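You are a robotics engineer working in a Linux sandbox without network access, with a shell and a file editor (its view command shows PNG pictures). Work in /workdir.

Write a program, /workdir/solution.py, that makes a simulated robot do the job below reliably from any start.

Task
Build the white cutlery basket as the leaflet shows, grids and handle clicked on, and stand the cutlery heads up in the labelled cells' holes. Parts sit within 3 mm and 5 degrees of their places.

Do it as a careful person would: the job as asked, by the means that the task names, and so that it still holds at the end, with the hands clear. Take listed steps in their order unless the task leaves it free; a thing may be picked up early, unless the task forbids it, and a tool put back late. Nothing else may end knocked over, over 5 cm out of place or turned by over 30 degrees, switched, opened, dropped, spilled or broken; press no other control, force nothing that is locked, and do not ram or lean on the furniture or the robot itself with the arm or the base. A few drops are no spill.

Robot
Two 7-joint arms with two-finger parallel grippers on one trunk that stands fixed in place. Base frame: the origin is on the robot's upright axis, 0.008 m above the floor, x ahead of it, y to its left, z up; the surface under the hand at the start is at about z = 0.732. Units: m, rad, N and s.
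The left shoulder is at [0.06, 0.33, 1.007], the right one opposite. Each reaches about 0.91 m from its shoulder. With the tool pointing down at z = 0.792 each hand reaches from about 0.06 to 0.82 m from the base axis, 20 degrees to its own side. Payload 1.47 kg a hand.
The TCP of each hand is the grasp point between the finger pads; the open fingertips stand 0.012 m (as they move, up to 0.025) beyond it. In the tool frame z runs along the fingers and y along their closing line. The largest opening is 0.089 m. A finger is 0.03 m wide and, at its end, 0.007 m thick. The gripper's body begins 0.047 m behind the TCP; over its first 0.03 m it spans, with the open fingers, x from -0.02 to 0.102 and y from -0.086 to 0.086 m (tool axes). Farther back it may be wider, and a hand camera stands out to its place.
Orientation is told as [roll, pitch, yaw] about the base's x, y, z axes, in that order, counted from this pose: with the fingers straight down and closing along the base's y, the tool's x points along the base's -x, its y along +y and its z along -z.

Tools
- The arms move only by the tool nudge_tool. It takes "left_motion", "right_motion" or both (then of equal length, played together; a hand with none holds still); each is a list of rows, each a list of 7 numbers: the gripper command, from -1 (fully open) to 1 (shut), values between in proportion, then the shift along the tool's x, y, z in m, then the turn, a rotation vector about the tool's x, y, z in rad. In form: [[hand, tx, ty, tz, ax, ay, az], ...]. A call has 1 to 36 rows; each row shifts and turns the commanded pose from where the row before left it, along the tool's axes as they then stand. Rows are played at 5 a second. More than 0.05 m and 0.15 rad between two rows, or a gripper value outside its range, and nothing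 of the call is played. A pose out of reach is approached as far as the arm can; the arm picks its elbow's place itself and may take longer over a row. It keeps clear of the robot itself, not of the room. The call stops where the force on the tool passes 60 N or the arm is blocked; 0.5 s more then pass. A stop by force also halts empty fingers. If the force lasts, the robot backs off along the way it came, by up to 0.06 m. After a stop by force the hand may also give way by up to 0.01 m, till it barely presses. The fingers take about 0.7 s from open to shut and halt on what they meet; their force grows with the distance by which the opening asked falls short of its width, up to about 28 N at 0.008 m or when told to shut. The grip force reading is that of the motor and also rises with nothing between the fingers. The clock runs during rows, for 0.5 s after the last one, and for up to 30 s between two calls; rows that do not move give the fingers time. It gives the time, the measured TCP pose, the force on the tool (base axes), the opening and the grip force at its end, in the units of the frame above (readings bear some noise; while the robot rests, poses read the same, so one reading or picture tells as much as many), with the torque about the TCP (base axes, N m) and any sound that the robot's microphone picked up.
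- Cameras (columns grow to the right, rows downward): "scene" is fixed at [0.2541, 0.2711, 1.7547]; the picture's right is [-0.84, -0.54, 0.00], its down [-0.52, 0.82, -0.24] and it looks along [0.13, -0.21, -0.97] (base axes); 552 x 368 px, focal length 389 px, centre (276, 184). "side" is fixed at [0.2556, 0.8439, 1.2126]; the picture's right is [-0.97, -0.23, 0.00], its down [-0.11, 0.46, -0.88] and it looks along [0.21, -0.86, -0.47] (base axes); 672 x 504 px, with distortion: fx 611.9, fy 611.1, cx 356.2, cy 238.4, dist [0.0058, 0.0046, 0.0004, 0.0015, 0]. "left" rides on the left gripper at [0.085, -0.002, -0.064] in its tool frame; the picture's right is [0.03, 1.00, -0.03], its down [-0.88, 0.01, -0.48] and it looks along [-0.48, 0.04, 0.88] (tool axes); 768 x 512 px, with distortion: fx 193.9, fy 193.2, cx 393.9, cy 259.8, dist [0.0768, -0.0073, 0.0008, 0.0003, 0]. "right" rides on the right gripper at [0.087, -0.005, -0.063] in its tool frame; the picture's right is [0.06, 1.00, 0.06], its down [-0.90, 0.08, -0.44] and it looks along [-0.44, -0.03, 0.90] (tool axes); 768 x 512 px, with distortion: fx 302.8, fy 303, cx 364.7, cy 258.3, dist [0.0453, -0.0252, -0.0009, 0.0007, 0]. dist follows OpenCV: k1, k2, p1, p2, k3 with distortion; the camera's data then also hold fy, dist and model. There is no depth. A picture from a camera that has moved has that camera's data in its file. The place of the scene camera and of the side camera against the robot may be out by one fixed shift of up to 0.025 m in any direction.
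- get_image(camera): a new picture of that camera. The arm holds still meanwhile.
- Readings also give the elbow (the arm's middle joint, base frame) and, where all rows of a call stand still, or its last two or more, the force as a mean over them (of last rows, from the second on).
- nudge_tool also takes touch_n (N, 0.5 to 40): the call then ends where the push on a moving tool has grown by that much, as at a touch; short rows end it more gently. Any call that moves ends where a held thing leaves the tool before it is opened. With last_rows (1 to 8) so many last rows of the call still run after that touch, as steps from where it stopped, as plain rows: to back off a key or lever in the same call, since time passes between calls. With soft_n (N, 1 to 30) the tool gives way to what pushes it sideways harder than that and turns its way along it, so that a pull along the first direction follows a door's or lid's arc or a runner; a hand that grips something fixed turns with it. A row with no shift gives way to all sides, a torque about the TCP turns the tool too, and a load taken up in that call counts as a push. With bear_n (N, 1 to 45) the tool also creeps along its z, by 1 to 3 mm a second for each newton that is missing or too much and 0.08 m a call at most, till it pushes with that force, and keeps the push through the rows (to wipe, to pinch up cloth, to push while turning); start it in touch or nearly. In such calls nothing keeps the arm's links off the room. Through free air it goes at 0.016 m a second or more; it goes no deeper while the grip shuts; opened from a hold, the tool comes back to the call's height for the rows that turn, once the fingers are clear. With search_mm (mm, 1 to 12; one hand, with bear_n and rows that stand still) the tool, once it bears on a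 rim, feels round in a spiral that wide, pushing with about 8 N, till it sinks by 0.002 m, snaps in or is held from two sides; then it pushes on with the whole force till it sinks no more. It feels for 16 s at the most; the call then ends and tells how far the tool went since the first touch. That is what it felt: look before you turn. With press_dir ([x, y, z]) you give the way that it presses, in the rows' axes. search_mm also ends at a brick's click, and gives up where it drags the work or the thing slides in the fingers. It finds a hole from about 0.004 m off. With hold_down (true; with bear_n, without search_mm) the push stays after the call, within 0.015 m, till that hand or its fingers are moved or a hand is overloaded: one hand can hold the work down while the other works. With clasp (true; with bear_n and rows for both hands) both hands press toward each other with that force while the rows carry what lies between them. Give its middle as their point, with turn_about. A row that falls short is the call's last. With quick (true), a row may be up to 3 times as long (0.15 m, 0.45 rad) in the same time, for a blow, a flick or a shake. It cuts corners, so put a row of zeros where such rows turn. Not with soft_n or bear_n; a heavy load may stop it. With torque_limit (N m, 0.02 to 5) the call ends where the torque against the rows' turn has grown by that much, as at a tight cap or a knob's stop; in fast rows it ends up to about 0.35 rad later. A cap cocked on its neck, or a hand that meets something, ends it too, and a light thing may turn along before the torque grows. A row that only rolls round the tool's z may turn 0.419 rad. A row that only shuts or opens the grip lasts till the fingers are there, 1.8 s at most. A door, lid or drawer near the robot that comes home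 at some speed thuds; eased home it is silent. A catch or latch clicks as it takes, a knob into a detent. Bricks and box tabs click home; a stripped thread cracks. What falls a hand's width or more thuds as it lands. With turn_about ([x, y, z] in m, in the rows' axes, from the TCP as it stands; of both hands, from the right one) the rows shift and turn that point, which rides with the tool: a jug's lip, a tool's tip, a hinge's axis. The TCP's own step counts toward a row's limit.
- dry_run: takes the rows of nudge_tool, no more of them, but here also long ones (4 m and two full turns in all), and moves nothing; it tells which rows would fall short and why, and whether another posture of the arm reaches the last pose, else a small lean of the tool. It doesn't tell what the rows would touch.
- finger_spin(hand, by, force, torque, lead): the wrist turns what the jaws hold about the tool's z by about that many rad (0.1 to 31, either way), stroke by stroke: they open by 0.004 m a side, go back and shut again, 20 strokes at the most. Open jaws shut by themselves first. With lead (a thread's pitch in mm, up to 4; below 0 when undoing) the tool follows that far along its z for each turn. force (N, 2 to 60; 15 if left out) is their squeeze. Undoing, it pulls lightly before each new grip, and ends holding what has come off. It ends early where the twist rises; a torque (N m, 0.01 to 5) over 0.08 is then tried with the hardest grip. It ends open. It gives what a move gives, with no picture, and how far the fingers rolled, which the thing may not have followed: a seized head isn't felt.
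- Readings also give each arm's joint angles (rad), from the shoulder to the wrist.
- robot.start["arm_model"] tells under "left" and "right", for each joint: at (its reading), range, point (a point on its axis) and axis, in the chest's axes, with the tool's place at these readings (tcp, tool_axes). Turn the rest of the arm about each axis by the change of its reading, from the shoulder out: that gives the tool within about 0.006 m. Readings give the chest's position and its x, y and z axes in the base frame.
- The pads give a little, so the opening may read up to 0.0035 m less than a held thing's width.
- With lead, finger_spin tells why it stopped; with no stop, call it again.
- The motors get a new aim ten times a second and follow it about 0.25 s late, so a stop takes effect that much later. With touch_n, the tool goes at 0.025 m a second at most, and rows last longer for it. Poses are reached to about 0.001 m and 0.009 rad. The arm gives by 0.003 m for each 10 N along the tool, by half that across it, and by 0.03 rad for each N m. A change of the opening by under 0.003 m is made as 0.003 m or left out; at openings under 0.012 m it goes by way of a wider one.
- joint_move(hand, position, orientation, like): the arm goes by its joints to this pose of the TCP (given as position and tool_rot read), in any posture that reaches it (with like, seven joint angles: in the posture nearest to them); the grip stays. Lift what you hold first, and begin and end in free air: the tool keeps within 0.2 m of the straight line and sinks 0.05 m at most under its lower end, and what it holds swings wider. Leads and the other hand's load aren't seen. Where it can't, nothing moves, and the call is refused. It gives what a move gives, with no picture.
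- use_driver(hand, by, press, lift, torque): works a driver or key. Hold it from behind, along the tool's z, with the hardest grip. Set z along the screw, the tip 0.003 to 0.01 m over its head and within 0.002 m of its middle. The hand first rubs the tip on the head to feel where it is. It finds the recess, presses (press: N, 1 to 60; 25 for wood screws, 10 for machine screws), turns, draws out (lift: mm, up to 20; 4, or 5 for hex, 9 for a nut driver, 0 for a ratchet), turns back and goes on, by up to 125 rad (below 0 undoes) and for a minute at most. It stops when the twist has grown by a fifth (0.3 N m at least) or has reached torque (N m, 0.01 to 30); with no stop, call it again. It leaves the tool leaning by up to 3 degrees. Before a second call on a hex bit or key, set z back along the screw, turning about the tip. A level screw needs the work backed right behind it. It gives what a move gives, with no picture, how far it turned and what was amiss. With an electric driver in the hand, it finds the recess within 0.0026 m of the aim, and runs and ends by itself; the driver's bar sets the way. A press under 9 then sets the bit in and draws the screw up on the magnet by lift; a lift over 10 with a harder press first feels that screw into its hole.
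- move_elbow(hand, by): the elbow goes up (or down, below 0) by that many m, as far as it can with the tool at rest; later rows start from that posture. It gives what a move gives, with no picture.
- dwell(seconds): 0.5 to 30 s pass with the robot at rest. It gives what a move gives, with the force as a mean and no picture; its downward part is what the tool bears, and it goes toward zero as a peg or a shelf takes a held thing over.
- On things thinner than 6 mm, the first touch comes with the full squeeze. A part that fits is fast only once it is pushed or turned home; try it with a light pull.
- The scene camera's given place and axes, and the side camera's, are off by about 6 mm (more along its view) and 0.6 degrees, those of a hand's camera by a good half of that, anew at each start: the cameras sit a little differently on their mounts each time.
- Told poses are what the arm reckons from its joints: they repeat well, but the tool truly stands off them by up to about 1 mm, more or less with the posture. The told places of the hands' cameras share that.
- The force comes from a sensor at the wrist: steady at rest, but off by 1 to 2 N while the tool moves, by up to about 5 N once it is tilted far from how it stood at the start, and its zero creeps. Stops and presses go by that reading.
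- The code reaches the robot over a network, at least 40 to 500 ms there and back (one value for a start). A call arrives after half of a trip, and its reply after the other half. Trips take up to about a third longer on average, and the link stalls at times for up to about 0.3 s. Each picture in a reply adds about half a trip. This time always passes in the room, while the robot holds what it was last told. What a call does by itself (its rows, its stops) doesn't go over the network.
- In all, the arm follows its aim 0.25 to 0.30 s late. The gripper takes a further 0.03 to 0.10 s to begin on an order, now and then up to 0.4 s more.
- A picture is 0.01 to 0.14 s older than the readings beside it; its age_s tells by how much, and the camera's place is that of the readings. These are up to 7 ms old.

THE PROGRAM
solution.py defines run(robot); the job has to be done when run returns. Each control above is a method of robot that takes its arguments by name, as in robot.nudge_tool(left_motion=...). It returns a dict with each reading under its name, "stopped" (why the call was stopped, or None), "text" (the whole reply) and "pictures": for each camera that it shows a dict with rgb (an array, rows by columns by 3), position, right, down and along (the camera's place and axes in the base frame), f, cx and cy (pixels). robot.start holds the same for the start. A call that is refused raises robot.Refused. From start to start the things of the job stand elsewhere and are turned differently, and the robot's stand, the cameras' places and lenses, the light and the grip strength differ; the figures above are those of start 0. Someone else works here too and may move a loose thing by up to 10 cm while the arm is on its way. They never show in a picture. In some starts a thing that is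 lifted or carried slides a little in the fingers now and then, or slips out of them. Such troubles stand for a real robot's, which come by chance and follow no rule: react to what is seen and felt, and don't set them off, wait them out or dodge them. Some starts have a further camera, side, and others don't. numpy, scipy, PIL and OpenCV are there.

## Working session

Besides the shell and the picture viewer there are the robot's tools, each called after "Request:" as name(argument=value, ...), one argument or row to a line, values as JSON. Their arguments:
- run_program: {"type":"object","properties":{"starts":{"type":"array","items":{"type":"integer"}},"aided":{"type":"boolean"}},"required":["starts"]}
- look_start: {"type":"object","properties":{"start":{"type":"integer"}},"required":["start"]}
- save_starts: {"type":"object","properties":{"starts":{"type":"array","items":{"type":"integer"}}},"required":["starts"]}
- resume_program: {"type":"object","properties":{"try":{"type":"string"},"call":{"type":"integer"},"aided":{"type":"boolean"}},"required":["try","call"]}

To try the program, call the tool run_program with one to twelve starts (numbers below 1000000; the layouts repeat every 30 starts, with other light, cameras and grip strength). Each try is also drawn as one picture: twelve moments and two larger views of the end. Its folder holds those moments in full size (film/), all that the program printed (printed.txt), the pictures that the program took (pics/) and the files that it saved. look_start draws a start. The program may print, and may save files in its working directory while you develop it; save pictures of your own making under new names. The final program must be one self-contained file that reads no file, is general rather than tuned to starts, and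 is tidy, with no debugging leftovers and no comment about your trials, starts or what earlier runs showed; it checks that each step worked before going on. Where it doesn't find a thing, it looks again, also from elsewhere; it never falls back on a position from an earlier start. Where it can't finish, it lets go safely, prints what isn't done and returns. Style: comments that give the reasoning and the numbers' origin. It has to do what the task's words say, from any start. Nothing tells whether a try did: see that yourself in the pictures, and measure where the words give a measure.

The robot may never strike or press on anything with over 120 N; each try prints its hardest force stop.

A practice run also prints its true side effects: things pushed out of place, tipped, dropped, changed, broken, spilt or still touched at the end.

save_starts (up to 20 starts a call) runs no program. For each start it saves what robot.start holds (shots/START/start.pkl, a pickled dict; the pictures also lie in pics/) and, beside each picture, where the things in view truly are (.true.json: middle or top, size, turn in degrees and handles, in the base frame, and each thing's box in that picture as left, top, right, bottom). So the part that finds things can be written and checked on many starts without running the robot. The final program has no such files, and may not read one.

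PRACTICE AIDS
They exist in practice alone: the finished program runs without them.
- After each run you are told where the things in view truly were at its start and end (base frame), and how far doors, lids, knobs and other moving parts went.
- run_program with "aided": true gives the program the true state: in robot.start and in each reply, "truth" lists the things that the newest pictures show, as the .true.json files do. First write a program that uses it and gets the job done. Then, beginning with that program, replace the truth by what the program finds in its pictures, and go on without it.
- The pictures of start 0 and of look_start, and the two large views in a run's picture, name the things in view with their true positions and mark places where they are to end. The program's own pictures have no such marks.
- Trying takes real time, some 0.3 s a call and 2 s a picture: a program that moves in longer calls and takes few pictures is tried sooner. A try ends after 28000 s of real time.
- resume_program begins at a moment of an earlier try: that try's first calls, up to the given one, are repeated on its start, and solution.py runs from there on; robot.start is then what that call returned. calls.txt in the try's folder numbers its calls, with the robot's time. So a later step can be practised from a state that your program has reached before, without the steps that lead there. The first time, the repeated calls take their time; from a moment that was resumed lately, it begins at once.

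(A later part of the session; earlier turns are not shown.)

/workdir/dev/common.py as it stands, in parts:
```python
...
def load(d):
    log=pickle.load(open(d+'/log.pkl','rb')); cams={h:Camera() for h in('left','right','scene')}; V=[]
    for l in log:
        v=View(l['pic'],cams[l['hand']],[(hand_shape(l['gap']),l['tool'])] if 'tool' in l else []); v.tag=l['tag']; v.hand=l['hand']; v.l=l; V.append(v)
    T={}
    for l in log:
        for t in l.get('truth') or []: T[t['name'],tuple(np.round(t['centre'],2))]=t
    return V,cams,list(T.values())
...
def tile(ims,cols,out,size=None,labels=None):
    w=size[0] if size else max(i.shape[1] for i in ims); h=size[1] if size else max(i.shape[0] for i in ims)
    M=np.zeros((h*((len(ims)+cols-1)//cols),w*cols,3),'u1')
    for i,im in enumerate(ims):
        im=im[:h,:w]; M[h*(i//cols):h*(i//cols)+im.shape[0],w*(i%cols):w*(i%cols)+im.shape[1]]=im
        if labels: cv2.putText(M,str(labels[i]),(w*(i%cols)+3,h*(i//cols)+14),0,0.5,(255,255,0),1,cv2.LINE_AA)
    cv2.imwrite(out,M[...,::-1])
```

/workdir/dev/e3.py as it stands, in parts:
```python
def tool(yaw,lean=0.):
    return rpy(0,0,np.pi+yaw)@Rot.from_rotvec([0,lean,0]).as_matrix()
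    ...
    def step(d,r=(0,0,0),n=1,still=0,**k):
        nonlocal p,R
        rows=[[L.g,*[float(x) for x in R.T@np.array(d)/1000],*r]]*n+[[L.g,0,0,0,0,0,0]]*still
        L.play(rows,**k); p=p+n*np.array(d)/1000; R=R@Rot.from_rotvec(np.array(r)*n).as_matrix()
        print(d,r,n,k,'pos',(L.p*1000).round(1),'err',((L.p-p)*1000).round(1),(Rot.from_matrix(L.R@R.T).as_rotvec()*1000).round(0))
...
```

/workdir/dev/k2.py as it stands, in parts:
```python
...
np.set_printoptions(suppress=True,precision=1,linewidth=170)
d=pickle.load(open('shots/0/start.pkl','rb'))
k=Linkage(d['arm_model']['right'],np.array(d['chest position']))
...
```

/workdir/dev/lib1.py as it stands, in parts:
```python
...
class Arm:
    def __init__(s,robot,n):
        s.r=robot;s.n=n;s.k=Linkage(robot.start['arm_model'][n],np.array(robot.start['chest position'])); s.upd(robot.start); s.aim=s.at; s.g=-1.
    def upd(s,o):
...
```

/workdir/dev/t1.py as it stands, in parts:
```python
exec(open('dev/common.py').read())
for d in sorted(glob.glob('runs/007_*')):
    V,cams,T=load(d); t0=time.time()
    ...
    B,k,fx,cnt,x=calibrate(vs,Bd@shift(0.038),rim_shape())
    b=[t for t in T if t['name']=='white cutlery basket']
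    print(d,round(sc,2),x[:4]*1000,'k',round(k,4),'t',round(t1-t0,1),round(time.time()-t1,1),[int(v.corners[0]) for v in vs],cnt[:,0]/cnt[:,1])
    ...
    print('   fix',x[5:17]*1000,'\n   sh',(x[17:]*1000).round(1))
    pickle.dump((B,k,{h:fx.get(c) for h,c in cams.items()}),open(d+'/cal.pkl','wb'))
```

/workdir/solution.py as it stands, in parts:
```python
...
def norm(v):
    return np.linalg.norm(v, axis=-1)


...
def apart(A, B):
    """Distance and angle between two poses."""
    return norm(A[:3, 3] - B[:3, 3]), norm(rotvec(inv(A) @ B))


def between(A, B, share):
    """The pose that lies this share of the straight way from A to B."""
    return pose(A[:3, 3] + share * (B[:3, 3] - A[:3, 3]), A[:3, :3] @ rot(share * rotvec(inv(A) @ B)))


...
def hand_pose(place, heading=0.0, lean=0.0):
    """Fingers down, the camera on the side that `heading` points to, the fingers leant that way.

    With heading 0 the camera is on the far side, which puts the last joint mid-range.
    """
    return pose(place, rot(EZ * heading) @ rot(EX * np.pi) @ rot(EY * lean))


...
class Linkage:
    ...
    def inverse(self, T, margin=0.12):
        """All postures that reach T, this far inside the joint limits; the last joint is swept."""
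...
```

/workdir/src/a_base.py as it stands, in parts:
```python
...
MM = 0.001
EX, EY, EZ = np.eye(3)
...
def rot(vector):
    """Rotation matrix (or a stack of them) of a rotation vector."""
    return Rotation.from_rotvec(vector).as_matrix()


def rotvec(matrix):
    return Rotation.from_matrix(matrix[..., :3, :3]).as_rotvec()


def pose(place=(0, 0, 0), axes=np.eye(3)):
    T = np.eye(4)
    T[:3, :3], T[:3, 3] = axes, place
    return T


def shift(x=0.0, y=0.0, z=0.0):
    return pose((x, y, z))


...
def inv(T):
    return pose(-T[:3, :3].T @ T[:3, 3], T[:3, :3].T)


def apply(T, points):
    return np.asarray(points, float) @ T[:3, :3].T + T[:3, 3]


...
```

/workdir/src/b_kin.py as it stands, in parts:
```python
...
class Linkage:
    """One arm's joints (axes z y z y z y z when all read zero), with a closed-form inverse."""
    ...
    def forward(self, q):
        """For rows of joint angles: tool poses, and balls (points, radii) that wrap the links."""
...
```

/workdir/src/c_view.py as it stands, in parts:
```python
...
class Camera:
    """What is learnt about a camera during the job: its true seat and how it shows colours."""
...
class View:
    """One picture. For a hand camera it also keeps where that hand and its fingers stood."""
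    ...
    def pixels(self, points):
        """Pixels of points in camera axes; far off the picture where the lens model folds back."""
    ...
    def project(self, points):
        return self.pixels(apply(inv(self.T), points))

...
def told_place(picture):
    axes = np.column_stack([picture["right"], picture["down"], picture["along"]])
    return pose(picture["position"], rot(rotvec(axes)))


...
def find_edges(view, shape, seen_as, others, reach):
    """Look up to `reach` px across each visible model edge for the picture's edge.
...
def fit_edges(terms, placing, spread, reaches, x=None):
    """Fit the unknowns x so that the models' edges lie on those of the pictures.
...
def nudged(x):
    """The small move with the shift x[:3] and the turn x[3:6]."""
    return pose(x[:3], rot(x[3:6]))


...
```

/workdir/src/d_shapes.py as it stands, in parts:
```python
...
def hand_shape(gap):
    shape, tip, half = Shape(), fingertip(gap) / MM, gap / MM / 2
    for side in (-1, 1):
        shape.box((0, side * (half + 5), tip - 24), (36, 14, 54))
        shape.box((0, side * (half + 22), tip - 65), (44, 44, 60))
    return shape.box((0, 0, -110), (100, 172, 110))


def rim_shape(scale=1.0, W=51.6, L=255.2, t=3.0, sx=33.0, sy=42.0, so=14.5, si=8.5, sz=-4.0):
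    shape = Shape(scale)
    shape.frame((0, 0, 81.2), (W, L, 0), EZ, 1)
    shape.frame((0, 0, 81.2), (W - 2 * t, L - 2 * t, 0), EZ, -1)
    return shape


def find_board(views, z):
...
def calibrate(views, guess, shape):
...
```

View /workdir/v/a.png

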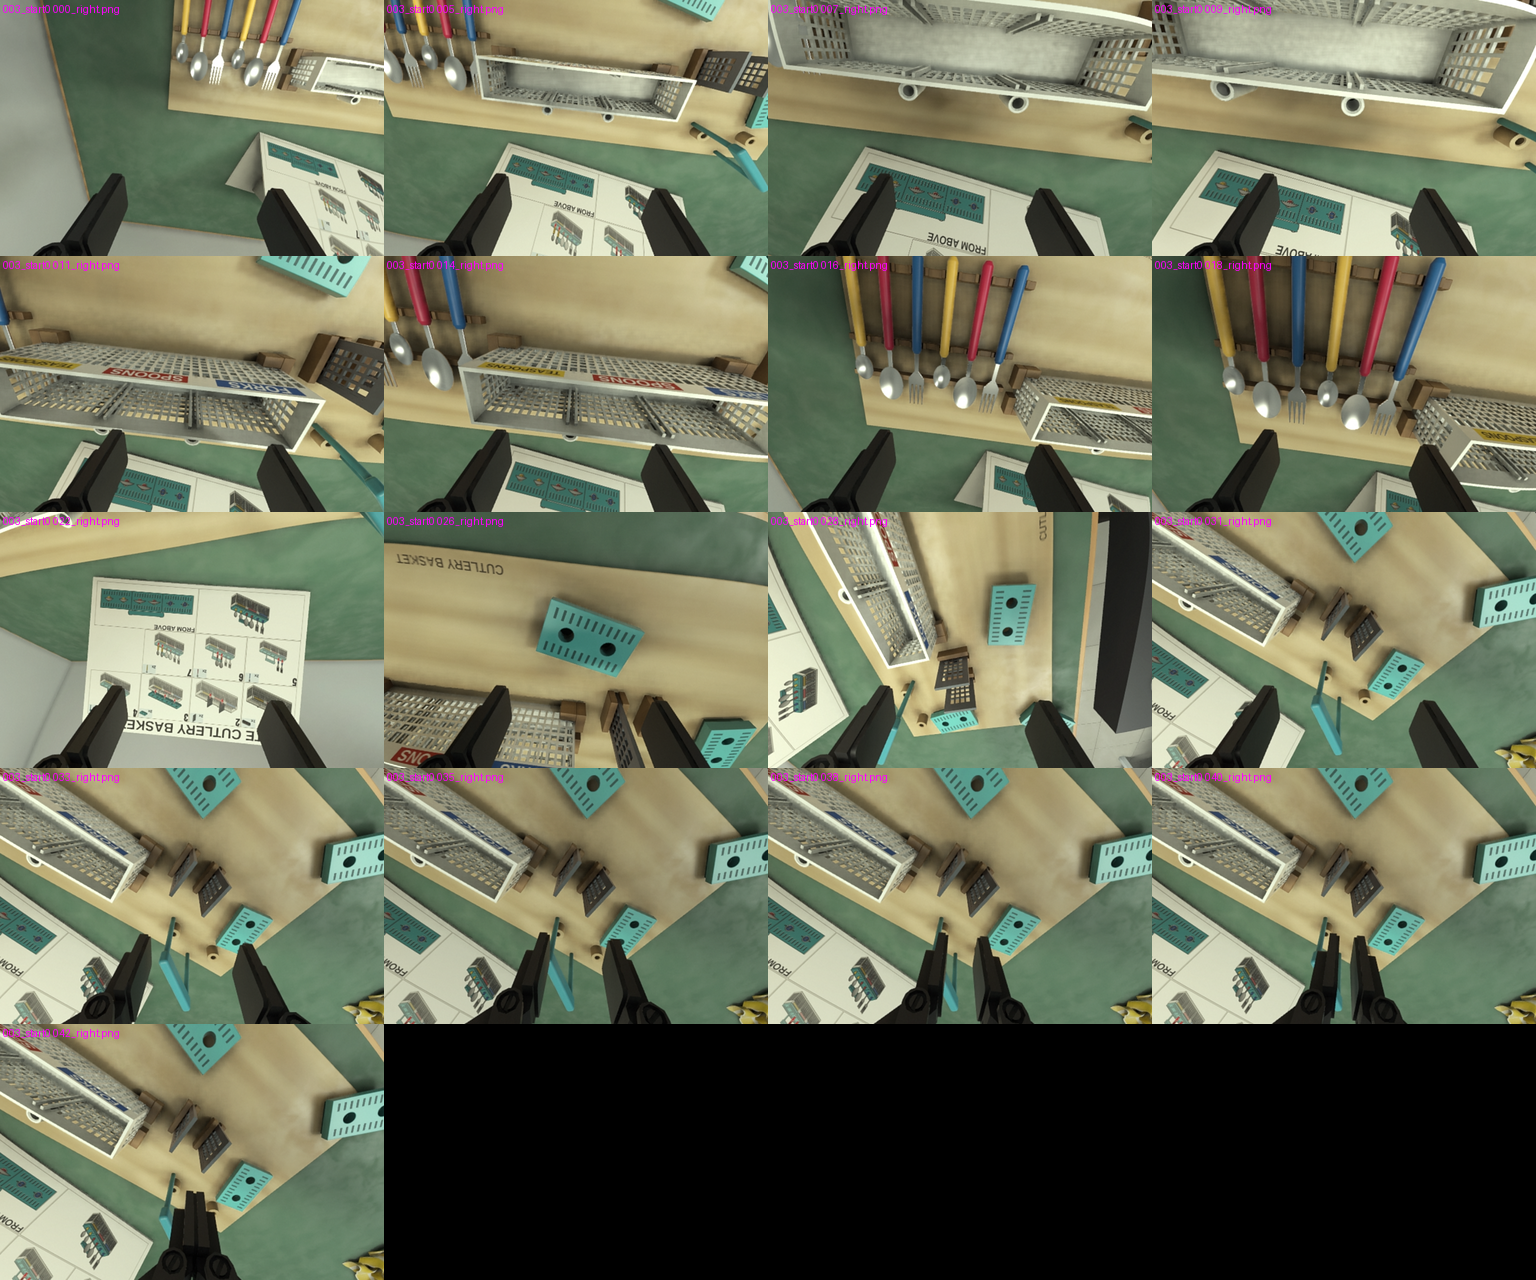

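```bash
cd /workdir && cat > dev/t2.py <<'E'
exec(open('dev/common.py').read())
st=pickle.load(open('shots/0/start.pkl','rb'))
LK={h:Linkage(st['arm_model'][h],np.array(st['chest position'])) for h in('left','right')}
def jac(h,q):
    T=LK[h].forward(np.vstack([q,q+1e-5*np.eye(7)]))[0]
    return np.array([[*(inv(T[0])@t)[:3,3],*rotvec(inv(T[0])@t)] for t in T[1:]]).T/1e-5
mode=sys.argv[1]
for d in sorted(glob.glob('runs/007_*')):
    V,cams,T=load(d); B,k,fx=pickle.load(open(d+'/cal.pkl','rb'))
    vs=[v for v in V if v.hand!='scene' and v.tag not in('front30',)]
    H=['left','right']; x0=np.concatenate([[0,0,0,0,k-1]]+[[*fx[h][:3,3],*rotvec(fx[h])] for h in H]+[np.zeros(14+3*len(vs))])
    sj,ss={'joint':(0.003,0.00001),'shift':(1e-6,0.001),'none':(1e-6,1e-5)}[mode]
    spread=[0.05,0.05,0.05,0.1,0.05]+([0.003]*3+[0.005]*3)*2+[sj/8]*14+[ss/8]*3*len(vs)
    J=[jac(v.hand,v.l['q']) for v in vs]
    def placing(x):
        Tb=B@pose(x[:3],rot(EZ*x[3]))@np.diag([1+x[4]]*3+[1]); o=[]
        for i,v in enumerate(vs):
            h=H.index(v.hand); t=v.l['tool']
            o.append(inv(shift(*x[31+3*i:][:3])@t@nudged(J[i]@x[17+7*h:24+7*h])@inv(t)@v.told@nudged(x[5+6*h:]))@Tb)
        return o
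    sh=rim_shape(); terms=[(v,sh,[]) for v in vs]
    x,cnt=fit_edges(terms,placing,spread,(4,3,2,2,2),x0)
    rms=[];
    for v,M in zip(vs,placing(x)):
        p,n,pl,w=find_edges(v,sh,M,[],2); e=np.sum(v.pixels(apply(M,p))*n,1)-pl; rms.append(np.median(abs(e[w>0.2])) if (w>0.2).any() else 0)
    B2=B@pose(x[:3],rot(EZ*x[3])); k=1+x[4]
    print(d,'k %.4f'%k,['%.4f'%(t['size'][0]/0.7455) for t in T if 'board' in t['name']],[(apply(B2,np.array([0.0072,0,0.0406])*k)-t['centre'])*1000 for t in T if t['name']=='white cutlery basket'],'rms',np.mean(rms).round(3))
    print('   ',(cnt[:,0]/np.maximum(1,cnt[:,1])),'\n    fix',x[5:17]*1000)
    if mode=='joint': print('    dq',x[17:31]*1000)
    if mode=='shift':
        print('    sh',(x[31:]*1000).round(1))
        pickle.dump((B2,k,{h:nudged(x[5+6*i:]) for i,h in enumerate(H)},{(v.hand,v.tag):x[31+3*i:][:3] for i,v in enumerate(vs)}),open(d+'/cal2.pkl','wb'))
E
for m in none joint shift; do echo $m; python dev/t2.py $m; done
```

```text
none
runs/007_start1 k 0.9737 ['0.9738'] [array([ 0.14, -0.76,  0.27])] rms 0.194
    [0.99 0.97 1.   1.   1.   0.99 0.99 0.97 1.   0.99 0.99 1.   0.98 1.   0.97] 
    fix [-0.19  0.73  4.5   2.15 -0.37 -1.25  0.44 -1.26  2.08  4.53 -1.45 -0.01]
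runs/007_start11 k 1.0393 ['1.0396'] [array([ 0.62, -0.5 , -1.12])] rms 0.29
    [0.67 0.94 0.88 0.99 0.9  0.97 0.94 0.89 0.98 0.95 0.98 0.97 0.98 0.96] 
    fix [-0.35  3.03  7.08  4.22 -1.46 -2.95  2.46 -0.09  0.15 -5.81  7.62 -1.8 ]
runs/007_start18 k 0.9976 ['0.9980'] [array([-1.77, -1.36,  2.12])] rms 0.331
    [0.   0.93 1.   0.9  0.94 1.   0.97 0.93 1.   0.82 0.26 1.   0.88 0.99 0.99] 
    fix [-3.09  1.34  2.62 -2.78 -1.98  8.02 -0.9   3.91 -0.98  1.95  7.32  0.12]
runs/007_start24 k 1.0098 ['1.0087'] [array([-0.13, -0.42, -0.35])] rms 0.217
    [0.94 0.99 0.99 1.   1.   0.99 1.   0.99 1.   1.   0.99 1.   1.   1.   1.  ] 
    fix [-1.88  1.53  2.82 -0.22  1.44 -2.06 -1.53 -0.02 -5.72 -1.51 -2.15  3.84]
runs/007_start27 k 0.9706 ['0.9712'] [array([-0.82, -0.34,  0.12])] rms 0.306
    [1.   1.   0.95 1.   1.   0.98 1.   0.97 0.91 0.99 0.8  0.91 0.97 0.95 0.95] 
    fix [ 1.16  2.53 10.74  7.36  5.57 -3.84 -0.54 -1.77 -3.81 -3.85  5.18  5.52]
runs/007_start9 k 1.0349 ['1.0355'] [array([-0.33,  1.87,  1.97])] rms 0.229
    [0.96 0.19 1.   0.95 0.   1.   0.96 0.91 0.   1.   1.   0.94 0.99 0.   0.98] 
    fix [-2.14  0.27 -1.35  6.85 -9.06 -0.27 -1.91  1.77 -1.66  5.34 -3.53  3.82]
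joint
runs/007_start1 k 0.9739 ['0.9738'] [array([-0.3 , -0.86,  0.4 ])] rms 0.159
    [0.98 0.98 1.   1.   1.   0.99 0.99 0.99 1.   0.99 0.99 1.   0.98 1.   0.99] 
    fix [-0.15  1.06  4.26  2.52 -0.45 -1.4   0.26 -1.03  1.61  4.97 -1.01  0.58]
    dq [ 0.22 -0.17 -0.02  0.33  0.23  0.33  0.01  0.05 -0.22  0.05  0.54  0.38  0.74  0.01]
runs/007_start11 k 1.0391 ['1.0396'] [array([ 0.63, -0.3 , -0.14])] rms 0.254
    [0.8  1.   0.95 0.99 0.99 0.98 0.97 1.   0.99 0.99 0.99 0.98 0.98 0.99] 
    fix [-0.27  1.74  5.48 -0.56 -1.5  -4.27  2.19  1.41 -0.17 -1.6   7.94 -3.81]
    dq [ 0.26  0.28 -0.43  0.42  0.48  0.59  0.02 -0.12 -0.69 -0.19 -0.79 -0.58  0.18 -0.04]
runs/007_start18 k 0.9979 ['0.9980'] [array([-0.46, -1.32,  1.57])] rms 0.231
    [0.   0.79 1.   0.98 0.98 0.99 0.98 0.97 0.99 0.99 1.   1.   0.99 0.99 1.  ] 
    fix [-5.39  0.09  3.59 -4.5   2.85  5.73 -0.35  3.1  -0.65  0.82  5.51 -3.18]
    dq [ 0.52 -0.44 -0.24 -0.34 -0.39  0.91 -0.02 -1.    0.14 -0.46 -0.04  0.04 -2.14 -0.03]
runs/007_start24 k 1.0104 ['1.0087'] [array([ 0.32, -0.23, -0.75])] rms 0.184
    [0.95 0.99 0.99 1.   0.99 0.99 1.   1.   0.99 1.   0.99 1.   0.99 1.   1.  ] 
    fix [-1.83  1.13  2.7  -0.94  1.32 -1.77 -1.34 -0.27 -5.13 -1.72 -2.99  3.34]
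    dq [-0.34  0.39 -0.32  0.19 -0.09 -0.67  0.01 -0.1  -0.07 -0.03 -0.42 -0.84 -0.51  0.02]
runs/007_start27 k 0.9727 ['0.9712'] [array([-0.42, -0.29,  0.23])] rms 0.184
    [1.   1.   0.99 1.   1.   1.   1.   1.   1.   0.99 0.99 1.   0.99 1.   1.  ] 
    fix [ 1.34  1.1  10.22  3.11  4.46 -6.23 -0.23 -0.77 -4.22 -0.94  4.52  3.29]
    dq [ 0.25  0.09  0.76 -0.08 -0.72  0.09  0.04 -0.14 -0.36 -0.4  -0.76 -0.77 -0.64  0.  ]
runs/007_start9 k 1.0350 ['1.0355'] [array([-0.47,  1.38,  1.67])] rms 0.222
    [0.97 0.08 1.   1.   0.   1.   0.96 0.98 0.   1.   1.   0.97 0.99 0.   0.98] 
    fix [-2.57  0.18 -1.51  6.31 -7.8  -0.63 -2.    1.43  0.15  5.85 -2.45  2.9 ]
    dq [ 0.4  -0.01  0.41  0.17  0.23  0.17 -0.01 -0.39 -0.27 -0.2  -0.16 -0.73 -0.81  0.02]
shift
runs/007_start1 k 0.9741 ['0.9738'] [array([ 0.19, -0.75,  0.2 ])] rms 0.148
    [0.98 0.98 1.   1.   1.   0.99 0.99 0.99 1.   0.99 0.99 1.   0.98 1.   1.  ] 
    fix [-0.3   0.64  4.48  1.75 -0.01 -1.57  0.37 -1.35  2.07  4.62 -1.06 -0.23]
    sh [-0.1  0.  -0.1 -0.1 -0.  -0.1 -0.  -0.  -0.  -0.1 -0.1 -0.1 -0.2 -0.   0.1 -0.   0.1  0.   0.  -0.   0.   0.  -0.1 -0.   0.1  0.1  0.   0.1  0.   0.1  0.2 -0.1  0.1
  0.   0.1  0.1  0.   0.1 -0.  -0.  -0.1 -0.   0.1  0.   0. ]
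runs/007_start11 k 1.0394 ['1.0396'] [array([ 0.65, -0.45, -0.89])] rms 0.251
    [0.74 0.99 0.91 0.99 0.99 0.98 0.98 1.   0.99 0.97 0.99 0.98 0.98 0.99] 
    fix [-0.33  2.8   6.69  3.5  -1.7  -3.01  2.14  0.44 -0.39 -4.56  7.62 -1.64]
    sh [-0.1 -0.  -0.1  0.2 -0.2 -0.1 -0.2 -0.   0.  -0.  -0.1 -0.1  0.2  0.   0.2  0.4  0.  -0.   0.1  0.1  0.1 -0.3  0.1 -0.   0.1  0.  -0.  -0.1  0.1  0.  -0.2 -0.1  0.
 -0.1  0.  -0.1 -0.1 -0.1 -0.   0.1 -0.   0.1]
runs/007_start18 k 0.9990 ['0.9980'] [array([-1.07, -1.31,  1.63])] rms 0.228
    [0.   0.75 1.   0.94 0.97 1.   0.98 0.96 1.   0.99 1.   1.   0.99 0.99 1.  ] 
    fix [-4.96  0.56  2.84 -4.51  1.09  8.05 -0.33  2.86 -1.22 -0.06  5.22 -0.45]
    sh [ 0.   0.   0.   0.1  0.1  0.1  0.2  0.   0.   0.3 -0.1  0.1  0.2  0.   0.1  0.4 -0.2 -0.1  0.6 -0.1 -0.  -0.3  0.  -0.4 -0.1 -0.1 -0.1 -0.3  0.1 -0.  -0.7  0.1  0.
 -0.5  0.   0.1  0.3 -0.1  0.2  0.1  0.1 -0.1 -0.2 -0.  -0.1]
runs/007_start24 k 1.0099 ['1.0087'] [array([-0.18, -0.37, -0.31])] rms 0.183
    [0.96 0.99 0.99 1.   0.99 0.99 1.   1.   0.99 1.   0.99 1.   0.99 1.   1.  ] 
    fix [-1.93  1.42  2.73 -0.58  1.33 -1.63 -1.43 -0.26 -5.79 -2.66 -2.59  3.74]
    sh [ 0.   0.   0.   0.1 -0.1  0.1  0.1 -0.   0.1  0.3 -0.   0.1 -0.  -0.1 -0.  -0.  -0.1  0.1 -0.1 -0.1 -0.1  0.   0.2  0.1 -0.1 -0.1 -0.1 -0.   0.1  0.  -0.   0.  -0.1
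 -0.1 -0.  -0.1 -0.2  0.1  0.   0.1  0.  -0.  -0.   0.1 -0.1]
runs/007_start27 k 0.9716 ['0.9712'] [array([-0.82, -0.35,  0.17])] rms 0.191
    [1.   1.   0.99 1.   1.   1.   1.   1.   1.   0.99 0.99 1.   0.97 1.   1.  ] 
    fix [ 1.48  2.04 10.71  5.85  4.24 -3.61 -0.53 -1.17 -4.35 -2.22  4.6   5.21]
    sh [ 0.  -0.  -0.   0.2 -0.   0.  -0.1  0.  -0.   0.2 -0.  -0.   0.2  0.1  0.   0.5 -0.2 -0.1  0.1  0.   0.  -0.   0.2  0.  -0.2  0.1  0.  -0.2 -0.1  0.1 -0.5  0.1 -0.
 -0.3 -0.1 -0.1 -0.1 -0.1  0.1  0.3  0.1 -0.  -0.1 -0.  -0.1]
runs/007_start9 k 1.0352 ['1.0355'] [array([-0.48,  1.6 ,  1.51])] rms 0.22
    [0.98 0.21 1.   1.   0.   1.   0.97 0.98 0.   1.   1.   0.99 0.99 0.   0.98] 
    fix [-2.37  0.55 -0.96  6.8  -8.47  0.11 -2.21  1.51 -0.81  5.54 -2.67  4.15]
    sh [-0.  -0.   0.   0.   0.   0.   0.  -0.   0.1  0.1 -0.1 -0.   0.   0.   0.   0.1  0.1  0.   0.1  0.   0.1 -0.1  0.2 -0.2  0.   0.   0.   0.1  0.   0.  -0.2 -0.  -0.1
 -0.2  0.1 -0.1 -0.  -0.   0.   0.   0.   0.   0.  -0.   0.1]
```

```bash
cd /workdir && cat >> dev/common.py <<'E'
import json
def loadpic(f,cam=None):
    p=json.load(open(f[:-4]+'.json')); p['rgb']=cv2.imread(f)[...,::-1].copy(); return View(p,cam or Camera())
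def ortho(v,T,k,o,a,b,ra,rb,ppm=8,tick=5):
    """plane through o (mm, nominal) with axes a (right), b (up); ranges in mm"""
    u=np.arange(ra[0],ra[1],1/ppm); w=np.arange(rb[1],rb[0],-1/ppm)
    P=np.array(o)+u[None,:,None]*np.array(a)+w[:,None,None]*np.array(b)
    uv=v.project(apply(T,P*k*MM)); im=cv2.remap(v.rgb,uv.astype('f4'),None,cv2.INTER_CUBIC).clip(0,255).astype('u1')
    for t in range(int(np.ceil(ra[0]/tick))*tick,int(ra[1]),tick):
        X=int(round((t-ra[0])*ppm))
        for s in range(int(np.ceil(rb[0]/tick))*tick,int(rb[1]),tick): cv2.circle(im,(X,int(round((rb[1]-s)*ppm))),1,(255,0,0),-1)
        if t%(2*tick)==0: cv2.putText(im,str(t),(X-8,im.shape[0]-3),0,0.35,(255,0,255),1,cv2.LINE_AA)
    for s in range(int(np.ceil(rb[0]/tick))*tick,int(rb[1]),tick):
        if s%(2*tick)==0: cv2.putText(im,str(s),(0,int((rb[1]-s)*ppm)+4),0,0.35,(255,0,255),1,cv2.LINE_AA)
    return im
E
cat > dev/t3.py <<'E'
exec(open('dev/common.py').read())
cam=Camera(); k=0.982
B=pose((0.463,0.02,0.7435),rot(EZ*-0.035))@shift(-0.0071)
vs=[loadpic('runs/003_start0/pics/%03d_right.png'%i,cam) for i in (0,5,7,9,11,14,16,18,28,31,33)]
sh=rim_shape(k)
spread=[0.001]*3+[0.02]+[0.003]*3+[0.005]*3+[0.0002]*3*len(vs)
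def placing(x): return [inv(shift(*x[10+3*i:][:3])@v.told@nudged(x[4:]))@B@pose(x[:3],rot(EZ*x[3])) for i,v in enumerate(vs)]
x,c=fit_edges([(v,sh,[]) for v in vs],placing,spread,(14,10,8,5,3,2,2))
print(x*1000,c.T)
B2=B@pose(x[:3],rot(EZ*x[3])); cam.fix=nudged(x[4:])
for i,v in enumerate(vs): v.told=shift(*x[10+3*i:][:3])@v.told
pickle.dump((B2,k,cam.fix,[v.told for v in vs]),open('dev/c003.pkl','wb'))
for v in vs[1:6]: print(apply(inv(B2),v.T[:3,3])/k*1000)
ims=[ortho(vs[i],B2,k,(0,0,81.2),EY,EX,r,(-32,48),6) for i,r in ((2,(-75,-10)),(2,(10,75)),(3,(10,75)),(3,(-75,-10)))]
ims+=[ortho(vs[i],B2,k,(22.8,0,0),EY,EZ,r,(10,90),6) for i,r in ((4,(-75,-10)),(4,(10,75)),(5,(-75,-10)),(10,(10,75)))]
tile(ims,4,'v/a.png')
E
python dev/t3.py
```

```text
[-0.31 -0.82  0.22 -6.26 -3.1   0.7   3.21 -1.57 -0.43 -1.56  0.1   0.09  0.07 -0.09 -0.04 -0.23 -0.34 -0.09 -0.29 -0.13  0.32  0.39  0.56 -0.22  0.15 -0.13 -0.12 -0.12
  0.02  0.19  0.14 -0.05  0.02 -0.05 -0.03  0.08  0.02  0.   -0.07 -0.04  0.11 -0.13 -0.03] [[159 381 237 158 304 281 188 106 210 180 180]
 [168 396 238 158 348 337 188 124 214 180 180]]
[-39.56 -10.3  271.46]
[  3.95  -6.39 189.39]
[  3.96  33.25 169.54]
[-73.18  29.7  178.16]
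[-69.2  -48.92 178.69]
```

View /workdir/v/a.png

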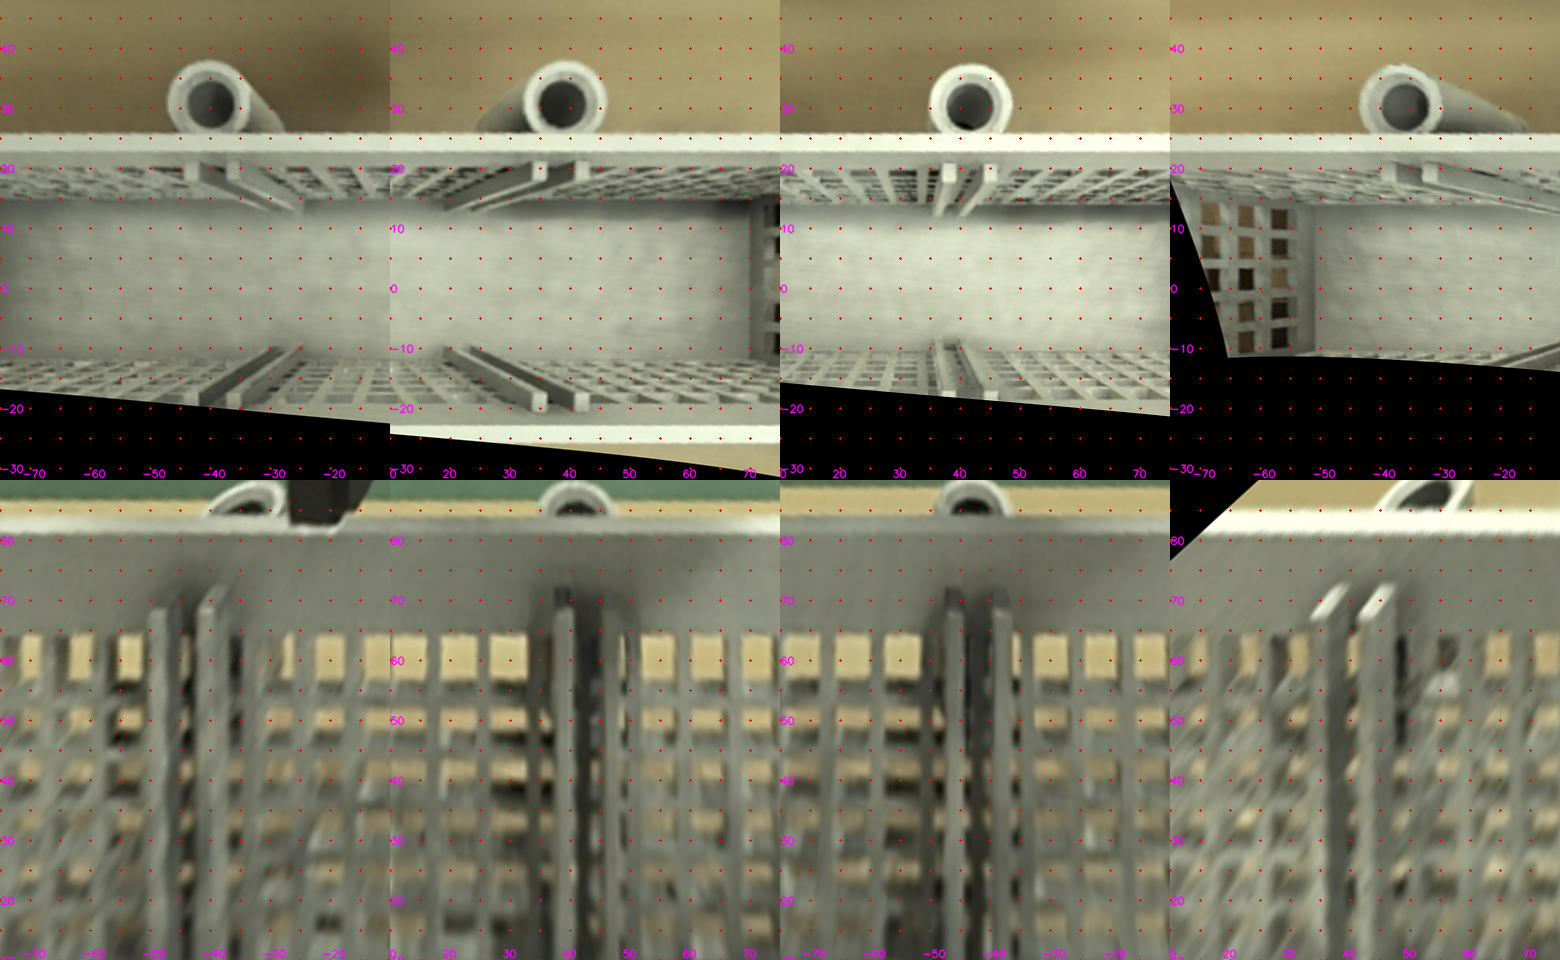

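```bash
cd /workdir
cat > src/e_arm.py <<'E'


# ----------------------------------------------------------------------------------------------
# Driving one arm
# ----------------------------------------------------------------------------------------------

WIDEST = 0.089
ZERO_AXES = np.diag([-1.0, 1.0, -1.0])  # the tool's axes at roll = pitch = yaw = 0


class Arm:
    """One arm with its hand camera. Rows count from the commanded pose, which is kept in `aim`."""

    def __init__(self, robot, name):
        self.robot, self.name = robot, name
        self.linkage = Linkage(robot.start["arm_model"][name], np.array(robot.start["chest position"]))
        self.camera = Camera()
        self._note(robot.start)
        self.aim, self.asked_gap = self.tool, self.gap
        self.mount = inv(self.tool) @ told_place(robot.start["pictures"][name])

    def _note(self, reply):
        def reading(key):
            return np.array(reply[f"{self.name}_{key}"], float)

        axes = Rotation.from_euler("xyz", reading("tool_rot")).as_matrix() @ ZERO_AXES
        self.tool, self.joints = pose(reading("position"), axes), reading("joint angles")
        self.force, self.gap = reading("ft_force"), float(reading("finger_gap"))
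        self.stopped, self.text = reply["stopped"], reply["text"]
        if self.stopped:
            self.aim = self.tool

    def _rows(self, path, speed):
        """Rows along straight lines through the poses; they are played at 5 a second."""
        command = float(np.clip(1 - 2 * self.asked_gap / WIDEST, -1, 1))
        poses = [self.aim]
        for A, B in zip([self.aim, *path], path):
            distance, angle = apart(A, B)
            count = max(1, int(np.ceil(max(distance * 5 / speed, angle / 0.13))))
            poses += [between(A, B, (i + 1) / count) for i in range(count)]
        steps = [inv(A) @ B for A, B in zip(poses, poses[1:])]
        return [[command, *step[:3, 3].tolist(), *rotvec(step).tolist()] for step in steps]

    def move(self, *path, speed=0.2, **options):
        """Go through the poses; False if stopped. Two still rows at the end give a mean force."""
        path = list(path or [self.aim])
        rows = self._rows(path + 2 * path[-1:], speed)
        self.aim = path[-1]
        for first in range(0, len(rows), 36):
            self._note(self.robot.nudge_tool(**{f"{self.name}_motion": rows[first:first + 36]}, **options))
            if self.stopped:
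                return False
        return True

    def set_gap(self, gap):
        self.asked_gap = gap
        self.move()

    def rest(self):
        self._note(self.robot.dwell(seconds=0.5))

    def swing(self, T, joints):
        """Go to T by the joints, ending in this posture; False if the robot finds no way."""
        angles = Rotation.from_matrix(T[:3, :3] @ ZERO_AXES).as_euler("xyz")
        try:
            reply = self.robot.joint_move(hand=self.name, position=T[:3, 3].tolist(),
                                          orientation=angles.tolist(), like=joints.tolist())
        except self.robot.Refused:
            return False
        self.aim = T
        self._note(reply)
        self.rest()
        return not reply["stopped"]

    def picture(self):
        picture = self.robot.get_image(camera=self.name)["pictures"][self.name]
        return View(picture, self.camera, [(hand_shape(self.gap), self.tool)])
E
cat > dev/lib2.py <<'E'

import pickle,time,os
np.set_printoptions(suppress=True,precision=2,linewidth=170)
LOG=[]
class Spy:
    def __init__(s,r): s.r=r; s.start=r.start; s.Refused=r.Refused; s.n=0; s.f=open('trace.txt','w')
    def __getattr__(s,name):
        def call(**k):
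            s.n+=1
            o=getattr(s.r,name)(**k)
            ex={a:v for a,v in o.items() if not a.startswith(('left','right','chest')) and a not in('text','pictures','truth','clock','arm_model') and v}
            if ex: print(s.n,name,ex,file=s.f,flush=True)
            s.last=o
            return o
        return call
def P(*a): print(SPY.n,*a,file=SPY.f,flush=True)
def jm(s,T):
    q=s.linkage.inverse(T)
    if not len(q): P('unreachable',T[:3,3]); return False
    _,b,r=s.linkage.forward(q); ymin=(b[:,:,1]-r).min(1)
    c=0.3*norm(q-s.joints)+abs(q[:,2])+30*np.maximum(0,-0.46-ymin)+5*(q[:,5]<0)+5*(b[:,0,2]<1.1)
    ok=s.swing(T,q[np.argmin(c)])
    if not ok: P('refused',s.name,T[:3,3])
    return ok
def snap(s,tag):
    v=s.picture(); o=SPY.last; other=[a for a in ARMS if a is not s][0]
    LOG.append(dict(tag=tag,hand=s.name,tool=s.tool,gap=s.gap,q=s.joints,pic=o['pictures'][s.name],truth=o.get('truth'),other=other.tool,ogap=other.gap,n=SPY.n)); return v
def view(s,tag,tgt,dist,yaw,lean):
    T=hand_pose((0,0,0),yaw,lean); T[:3,3]=tgt-T[:3,:3]@(np.array([-0.30,0,0.954])*dist+[0.086,0,-0.064])
    if jm(s,T): return snap(s,tag)
def begin(robot,state=None):
    global SPY,ARMS
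    SPY=Spy(robot)
    if state:
        S=pickle.load(open(state,'rb')); ARMS=[]
        for d in S['arms']:
            a=Arm.__new__(Arm); a.__dict__.update(d); a.robot=SPY; a.linkage=Linkage.__new__(Linkage); a.linkage.__dict__.update(d['linkage']); a.camera=Camera(); a.camera.__dict__.update(d['camera']); ARMS.append(a)
        return ARMS+[S]
    ARMS=[Arm(SPY,'left'),Arm(SPY,'right')]; return ARMS
def save(name='state',**k):
    pickle.dump(dict(arms=[{**{a:v for a,v in A.__dict__.items() if a!='robot'},'linkage':A.linkage.__dict__,'camera':A.camera.__dict__} for A in ARMS],**k),open(name+'.pkl','wb'))
    pickle.dump(LOG,open('log.pkl','wb')); P('saved',name)
E
cat > dev/e5.py <<'E'
def run(robot):
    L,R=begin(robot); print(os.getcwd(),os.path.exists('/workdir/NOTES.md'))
    home={L:hand_pose((0.48,0.30,1.12),0,0.35),R:hand_pose((0.48,-0.18,1.12),0,0.35)}
    for A in (L,R): jm(A,home[A])
    vs=[snap(A,'survey') for A in (L,R)]
    _,Bd=find_board(vs,0.75); G=Bd@shift(0.038); yaw=rotvec(G)[2]; c=apply(G,[0,0,0.08])
    for A in (R,L):
        vs+=[view(A,'y+',c,0.26,yaw+1.3,0.1),view(A,'y-',c,0.22,yaw-1.3,0.1),view(A,'top',c,0.16,yaw,0.3),view(A,'front',c,0.23,yaw,0.85)]
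        jm(A,home[A])
    vs=[v for v in vs if v]
    B,k,fx,cnt,x=calibrate(vs,G,rim_shape())
    for c,f in fx.items(): c.fix=f
    P(B[:3,3]*1000,k,cnt.T,x[5:17]*1000); yaw=rotvec(B)[2]
    save('cal',B=B,k=k)
    jm(L,hand_pose(apply(B,[-0.12,-0.02,0.2]),yaw))
    for g in (0.089,0.07,0.05,0.03,0.012,0):
        L.set_gap(g); L.move(hand_pose(apply(B,[-0.12,-0.02,0.035]),yaw)); F0=L.force
        L.move(hand_pose(apply(B,[-0.12,-0.02,0.005]),yaw),speed=0.006,touch_n=3); L.rest()
        P('gap',g,L.gap,apply(inv(B),L.tool[:3,3])*1000,L.force-F0); L.move(hand_pose(apply(B,[-0.12,-0.02,0.04]),yaw))
    p=apply(B,[0,0.1,0.25]); L.move(hand_pose(apply(B,[-0.12,-0.02,0.25]),yaw),hand_pose(p,0))
    view(R,'hand_y',p+[0.02,0,0.06],0.27,np.pi/2,1.5)
    L.move(hand_pose(p,np.pi/2))
    for g in (0,0.02,0.052,0.07,0.089): L.set_gap(g); snap(R,'hand_x')
    save(B=B,k=k)
E
cat src/*.py dev/lib2.py dev/e5.py > solution.py
```

```text
(no output)
```

Request:
run_program(
  starts=[0],
  aided=true,
)

```text
start 0: the program ran to its end; ended at 133 s after 81 calls; force stops 0; side effects: none; picture: runs/008_start0/film.png
truly, at the start (base frame, m): grey divider middle [0.427, 0.234, 0.781], turned -92.0 degrees; grey divider middle [0.425, 0.191, 0.781], turned -92.0 degrees; blue fork middle [0.399, -0.142, 0.76], turned -92.0 degrees; blue fork middle [0.395, -0.249, 0.76], turned -92.0 degrees; red spoon middle [0.391, -0.285, 0.76], turned -92.0 degrees; red spoon middle [0.396, -0.178, 0.76], turned -92.0 degrees; yellow teaspoon middle [0.38, -0.213, 0.76], turned -92.0 degrees; yellow teaspoon middle [0.375, -0.32, 0.76], turned -92.0 degrees; teal grid middle [0.298, 0.371, 0.752], turned 136.0 degrees; teal grid middle [0.334, 0.148,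 0.752], turned 74.0 degrees; teal grid middle [0.467, 0.33, 0.752], turned 8.0 degrees; teal handle middle [0.543, 0.259, 0.792], turned 50.0 degrees; white cutlery basket middle [0.463, 0.02, 0.783], turned -92.0 degrees; cutlery basket board middle [0.418, 0.021, 0.748], turned -92.0 degrees; basket leaflet middle [0.744, 0.058, 0.865], turned -105.0 degrees
truly, at the end (base frame, m): grey divider middle [0.427, 0.232, 0.781], turned -92.0 degrees; grey divider middle [0.425, 0.19, 0.781], turned -92.0 degrees; blue fork middle [0.399, -0.142, 0.76], turned -92.0 degrees; blue fork middle [0.395, -0.249, 0.76], turned -92.0 degrees; red spoon middle [0.391, -0.285, 0.76], turned -92.0 degrees; red spoon middle [0.396, -0.178, 0.76], turned -92.0 degrees; yellow teaspoon middle [0.38, -0.213, 0.76], turned -92.0 degrees; yellow teaspoon middle [0.375, -0.32, 0.76], turned -92.0 degrees; teal grid middle [0.298, 0.371, 0.752], turned 136.0 degrees; teal grid middle [0.334, 0.148, 0.752], turned 74.0 degrees; teal grid middle [0.467, 0.33, 0.752], turned 8.0 degrees; teal handle middle [0.543, 0.259, 0.792], turned 50.0 degrees; white cutlery basket middle [0.463, 0.02, 0.783], turned -92.0 degrees; cutlery basket board middle [0.418, 0.021, 0.748], turned -92.0 degrees; basket leaflet middle [0.744, 0.058, 0.865], turned -105.0 degrees
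/workdir/runs/008_start0 True
```

```bash
cd /workdir && cat runs/008_start0/trace.txt; tail -3 runs/008_start0/calls.txt; cat >> dev/common.py <<'E'
def load2(d,state='state'):
    V,cams,T=load(d); S=pickle.load(open(f'{d}/{state}.pkl','rb'))
    for a in S['arms']: cams[a['name']].__dict__.update(a['camera'])
    return V,S,T
E
cat > dev/t4.py <<'E'
exec(open('dev/common.py').read())
V,S,T=load2('runs/008_start0')
hy=[v for v in V if v.tag=='hand_y']; hx=[v for v in V if v.tag=='hand_x']
ims=[ortho(v,v.l['other'],1,(0,0,0),EX,-EZ,(-110,140),(-40,220),2,10) for v in hy]+[ortho(v,v.l['other'],1,(0,0,0),EY,-EZ,(-125,125),(-40,220),2,10) for v in hx]
tile(ims,3,'v/a.png')
E
python dev/t4.py
```

```text
34 [455.29  19.51 744.14] 0.9784799836082755 [[394 393 396 383 386 388 375 395 354 396]
 [396 396 396 389 396 396 396 396 396 396]] [-1.61  3.66 -8.35  0.42  6.72  5.36 -2.58  1.3   3.91 -0.54 -1.72 -2.17]
34 saved cal
39 nudge_tool {'stopped': "stopped in row 22 (left hand): the force on the tool changed by as much as was asked; the commanded pose now lies on the row's line, as far along as the tool got", 'stopped in row 22 (left hand)': "the force on the tool changed by as much as was asked; the commanded pose now lies on the row's line, as far along as the tool got"}
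40 gap 0.089 0.0887 [-120.17  -20.15   12.86] [ 0.  -0.1  1.7]
44 nudge_tool {'stopped': "stopped in row 17 (left hand): the force on the tool changed by as much as was asked; the commanded pose now lies on the row's line, as far along as the tool got", 'stopped in row 17 (left hand)': "the force on the tool changed by as much as was asked; the commanded pose now lies on the row's line, as far along as the tool got"}
45 gap 0.07 0.07 [-120.66  -20.47   17.76] [-0.2  0.1  0.3]
49 nudge_tool {'stopped': "stopped in row 13 (left hand): the force on the tool changed by as much as was asked; the commanded pose now lies on the row's line, as far along as the tool got", 'stopped in row 13 (left hand)': "the force on the tool changed by as much as was asked; the commanded pose now lies on the row's line, as far along as the tool got"}
50 gap 0.05 0.05 [-120.17  -20.05   21.86] [-0.1 -0.2  0.1]
54 nudge_tool {'stopped': "stopped in row 11 (left hand): the force on the tool changed by as much as was asked; the commanded pose now lies on the row's line, as far along as the tool got", 'stopped in row 11 (left hand)': "the force on the tool changed by as much as was asked; the commanded pose now lies on the row's line, as far along as the tool got"}
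55 gap 0.03 0.0299 [-119.68  -19.83   24.06] [-0.1  0.2  0.3]
59 nudge_tool {'stopped': "stopped in row 11 (left hand): the force on the tool changed by as much as was asked; the commanded pose now lies on the row's line, as far along as the tool got", 'stopped in row 11 (left hand)': "the force on the tool changed by as much as was asked; the commanded pose now lies on the row's line, as far along as the tool got"}
60 gap 0.012 0.0121 [-119.87  -20.24   24.36] [0.  0.  0.5]
64 nudge_tool {'stopped': "stopped in row 12 (left hand): the force on the tool changed by as much as was asked; the commanded pose now lies on the row's line, as far along as the tool got", 'stopped in row 12 (left hand)': "the force on the tool changed by as much as was asked; the commanded pose now lies on the row's line, as far along as the tool got"}
65 gap 0 0.0 [-120.6   -19.37   23.56] [0.1 0.2 0.3]
81 saved state
79 131.5 s get_image
80 133.2 s nudge_tool
81 133.2 s get_image
```

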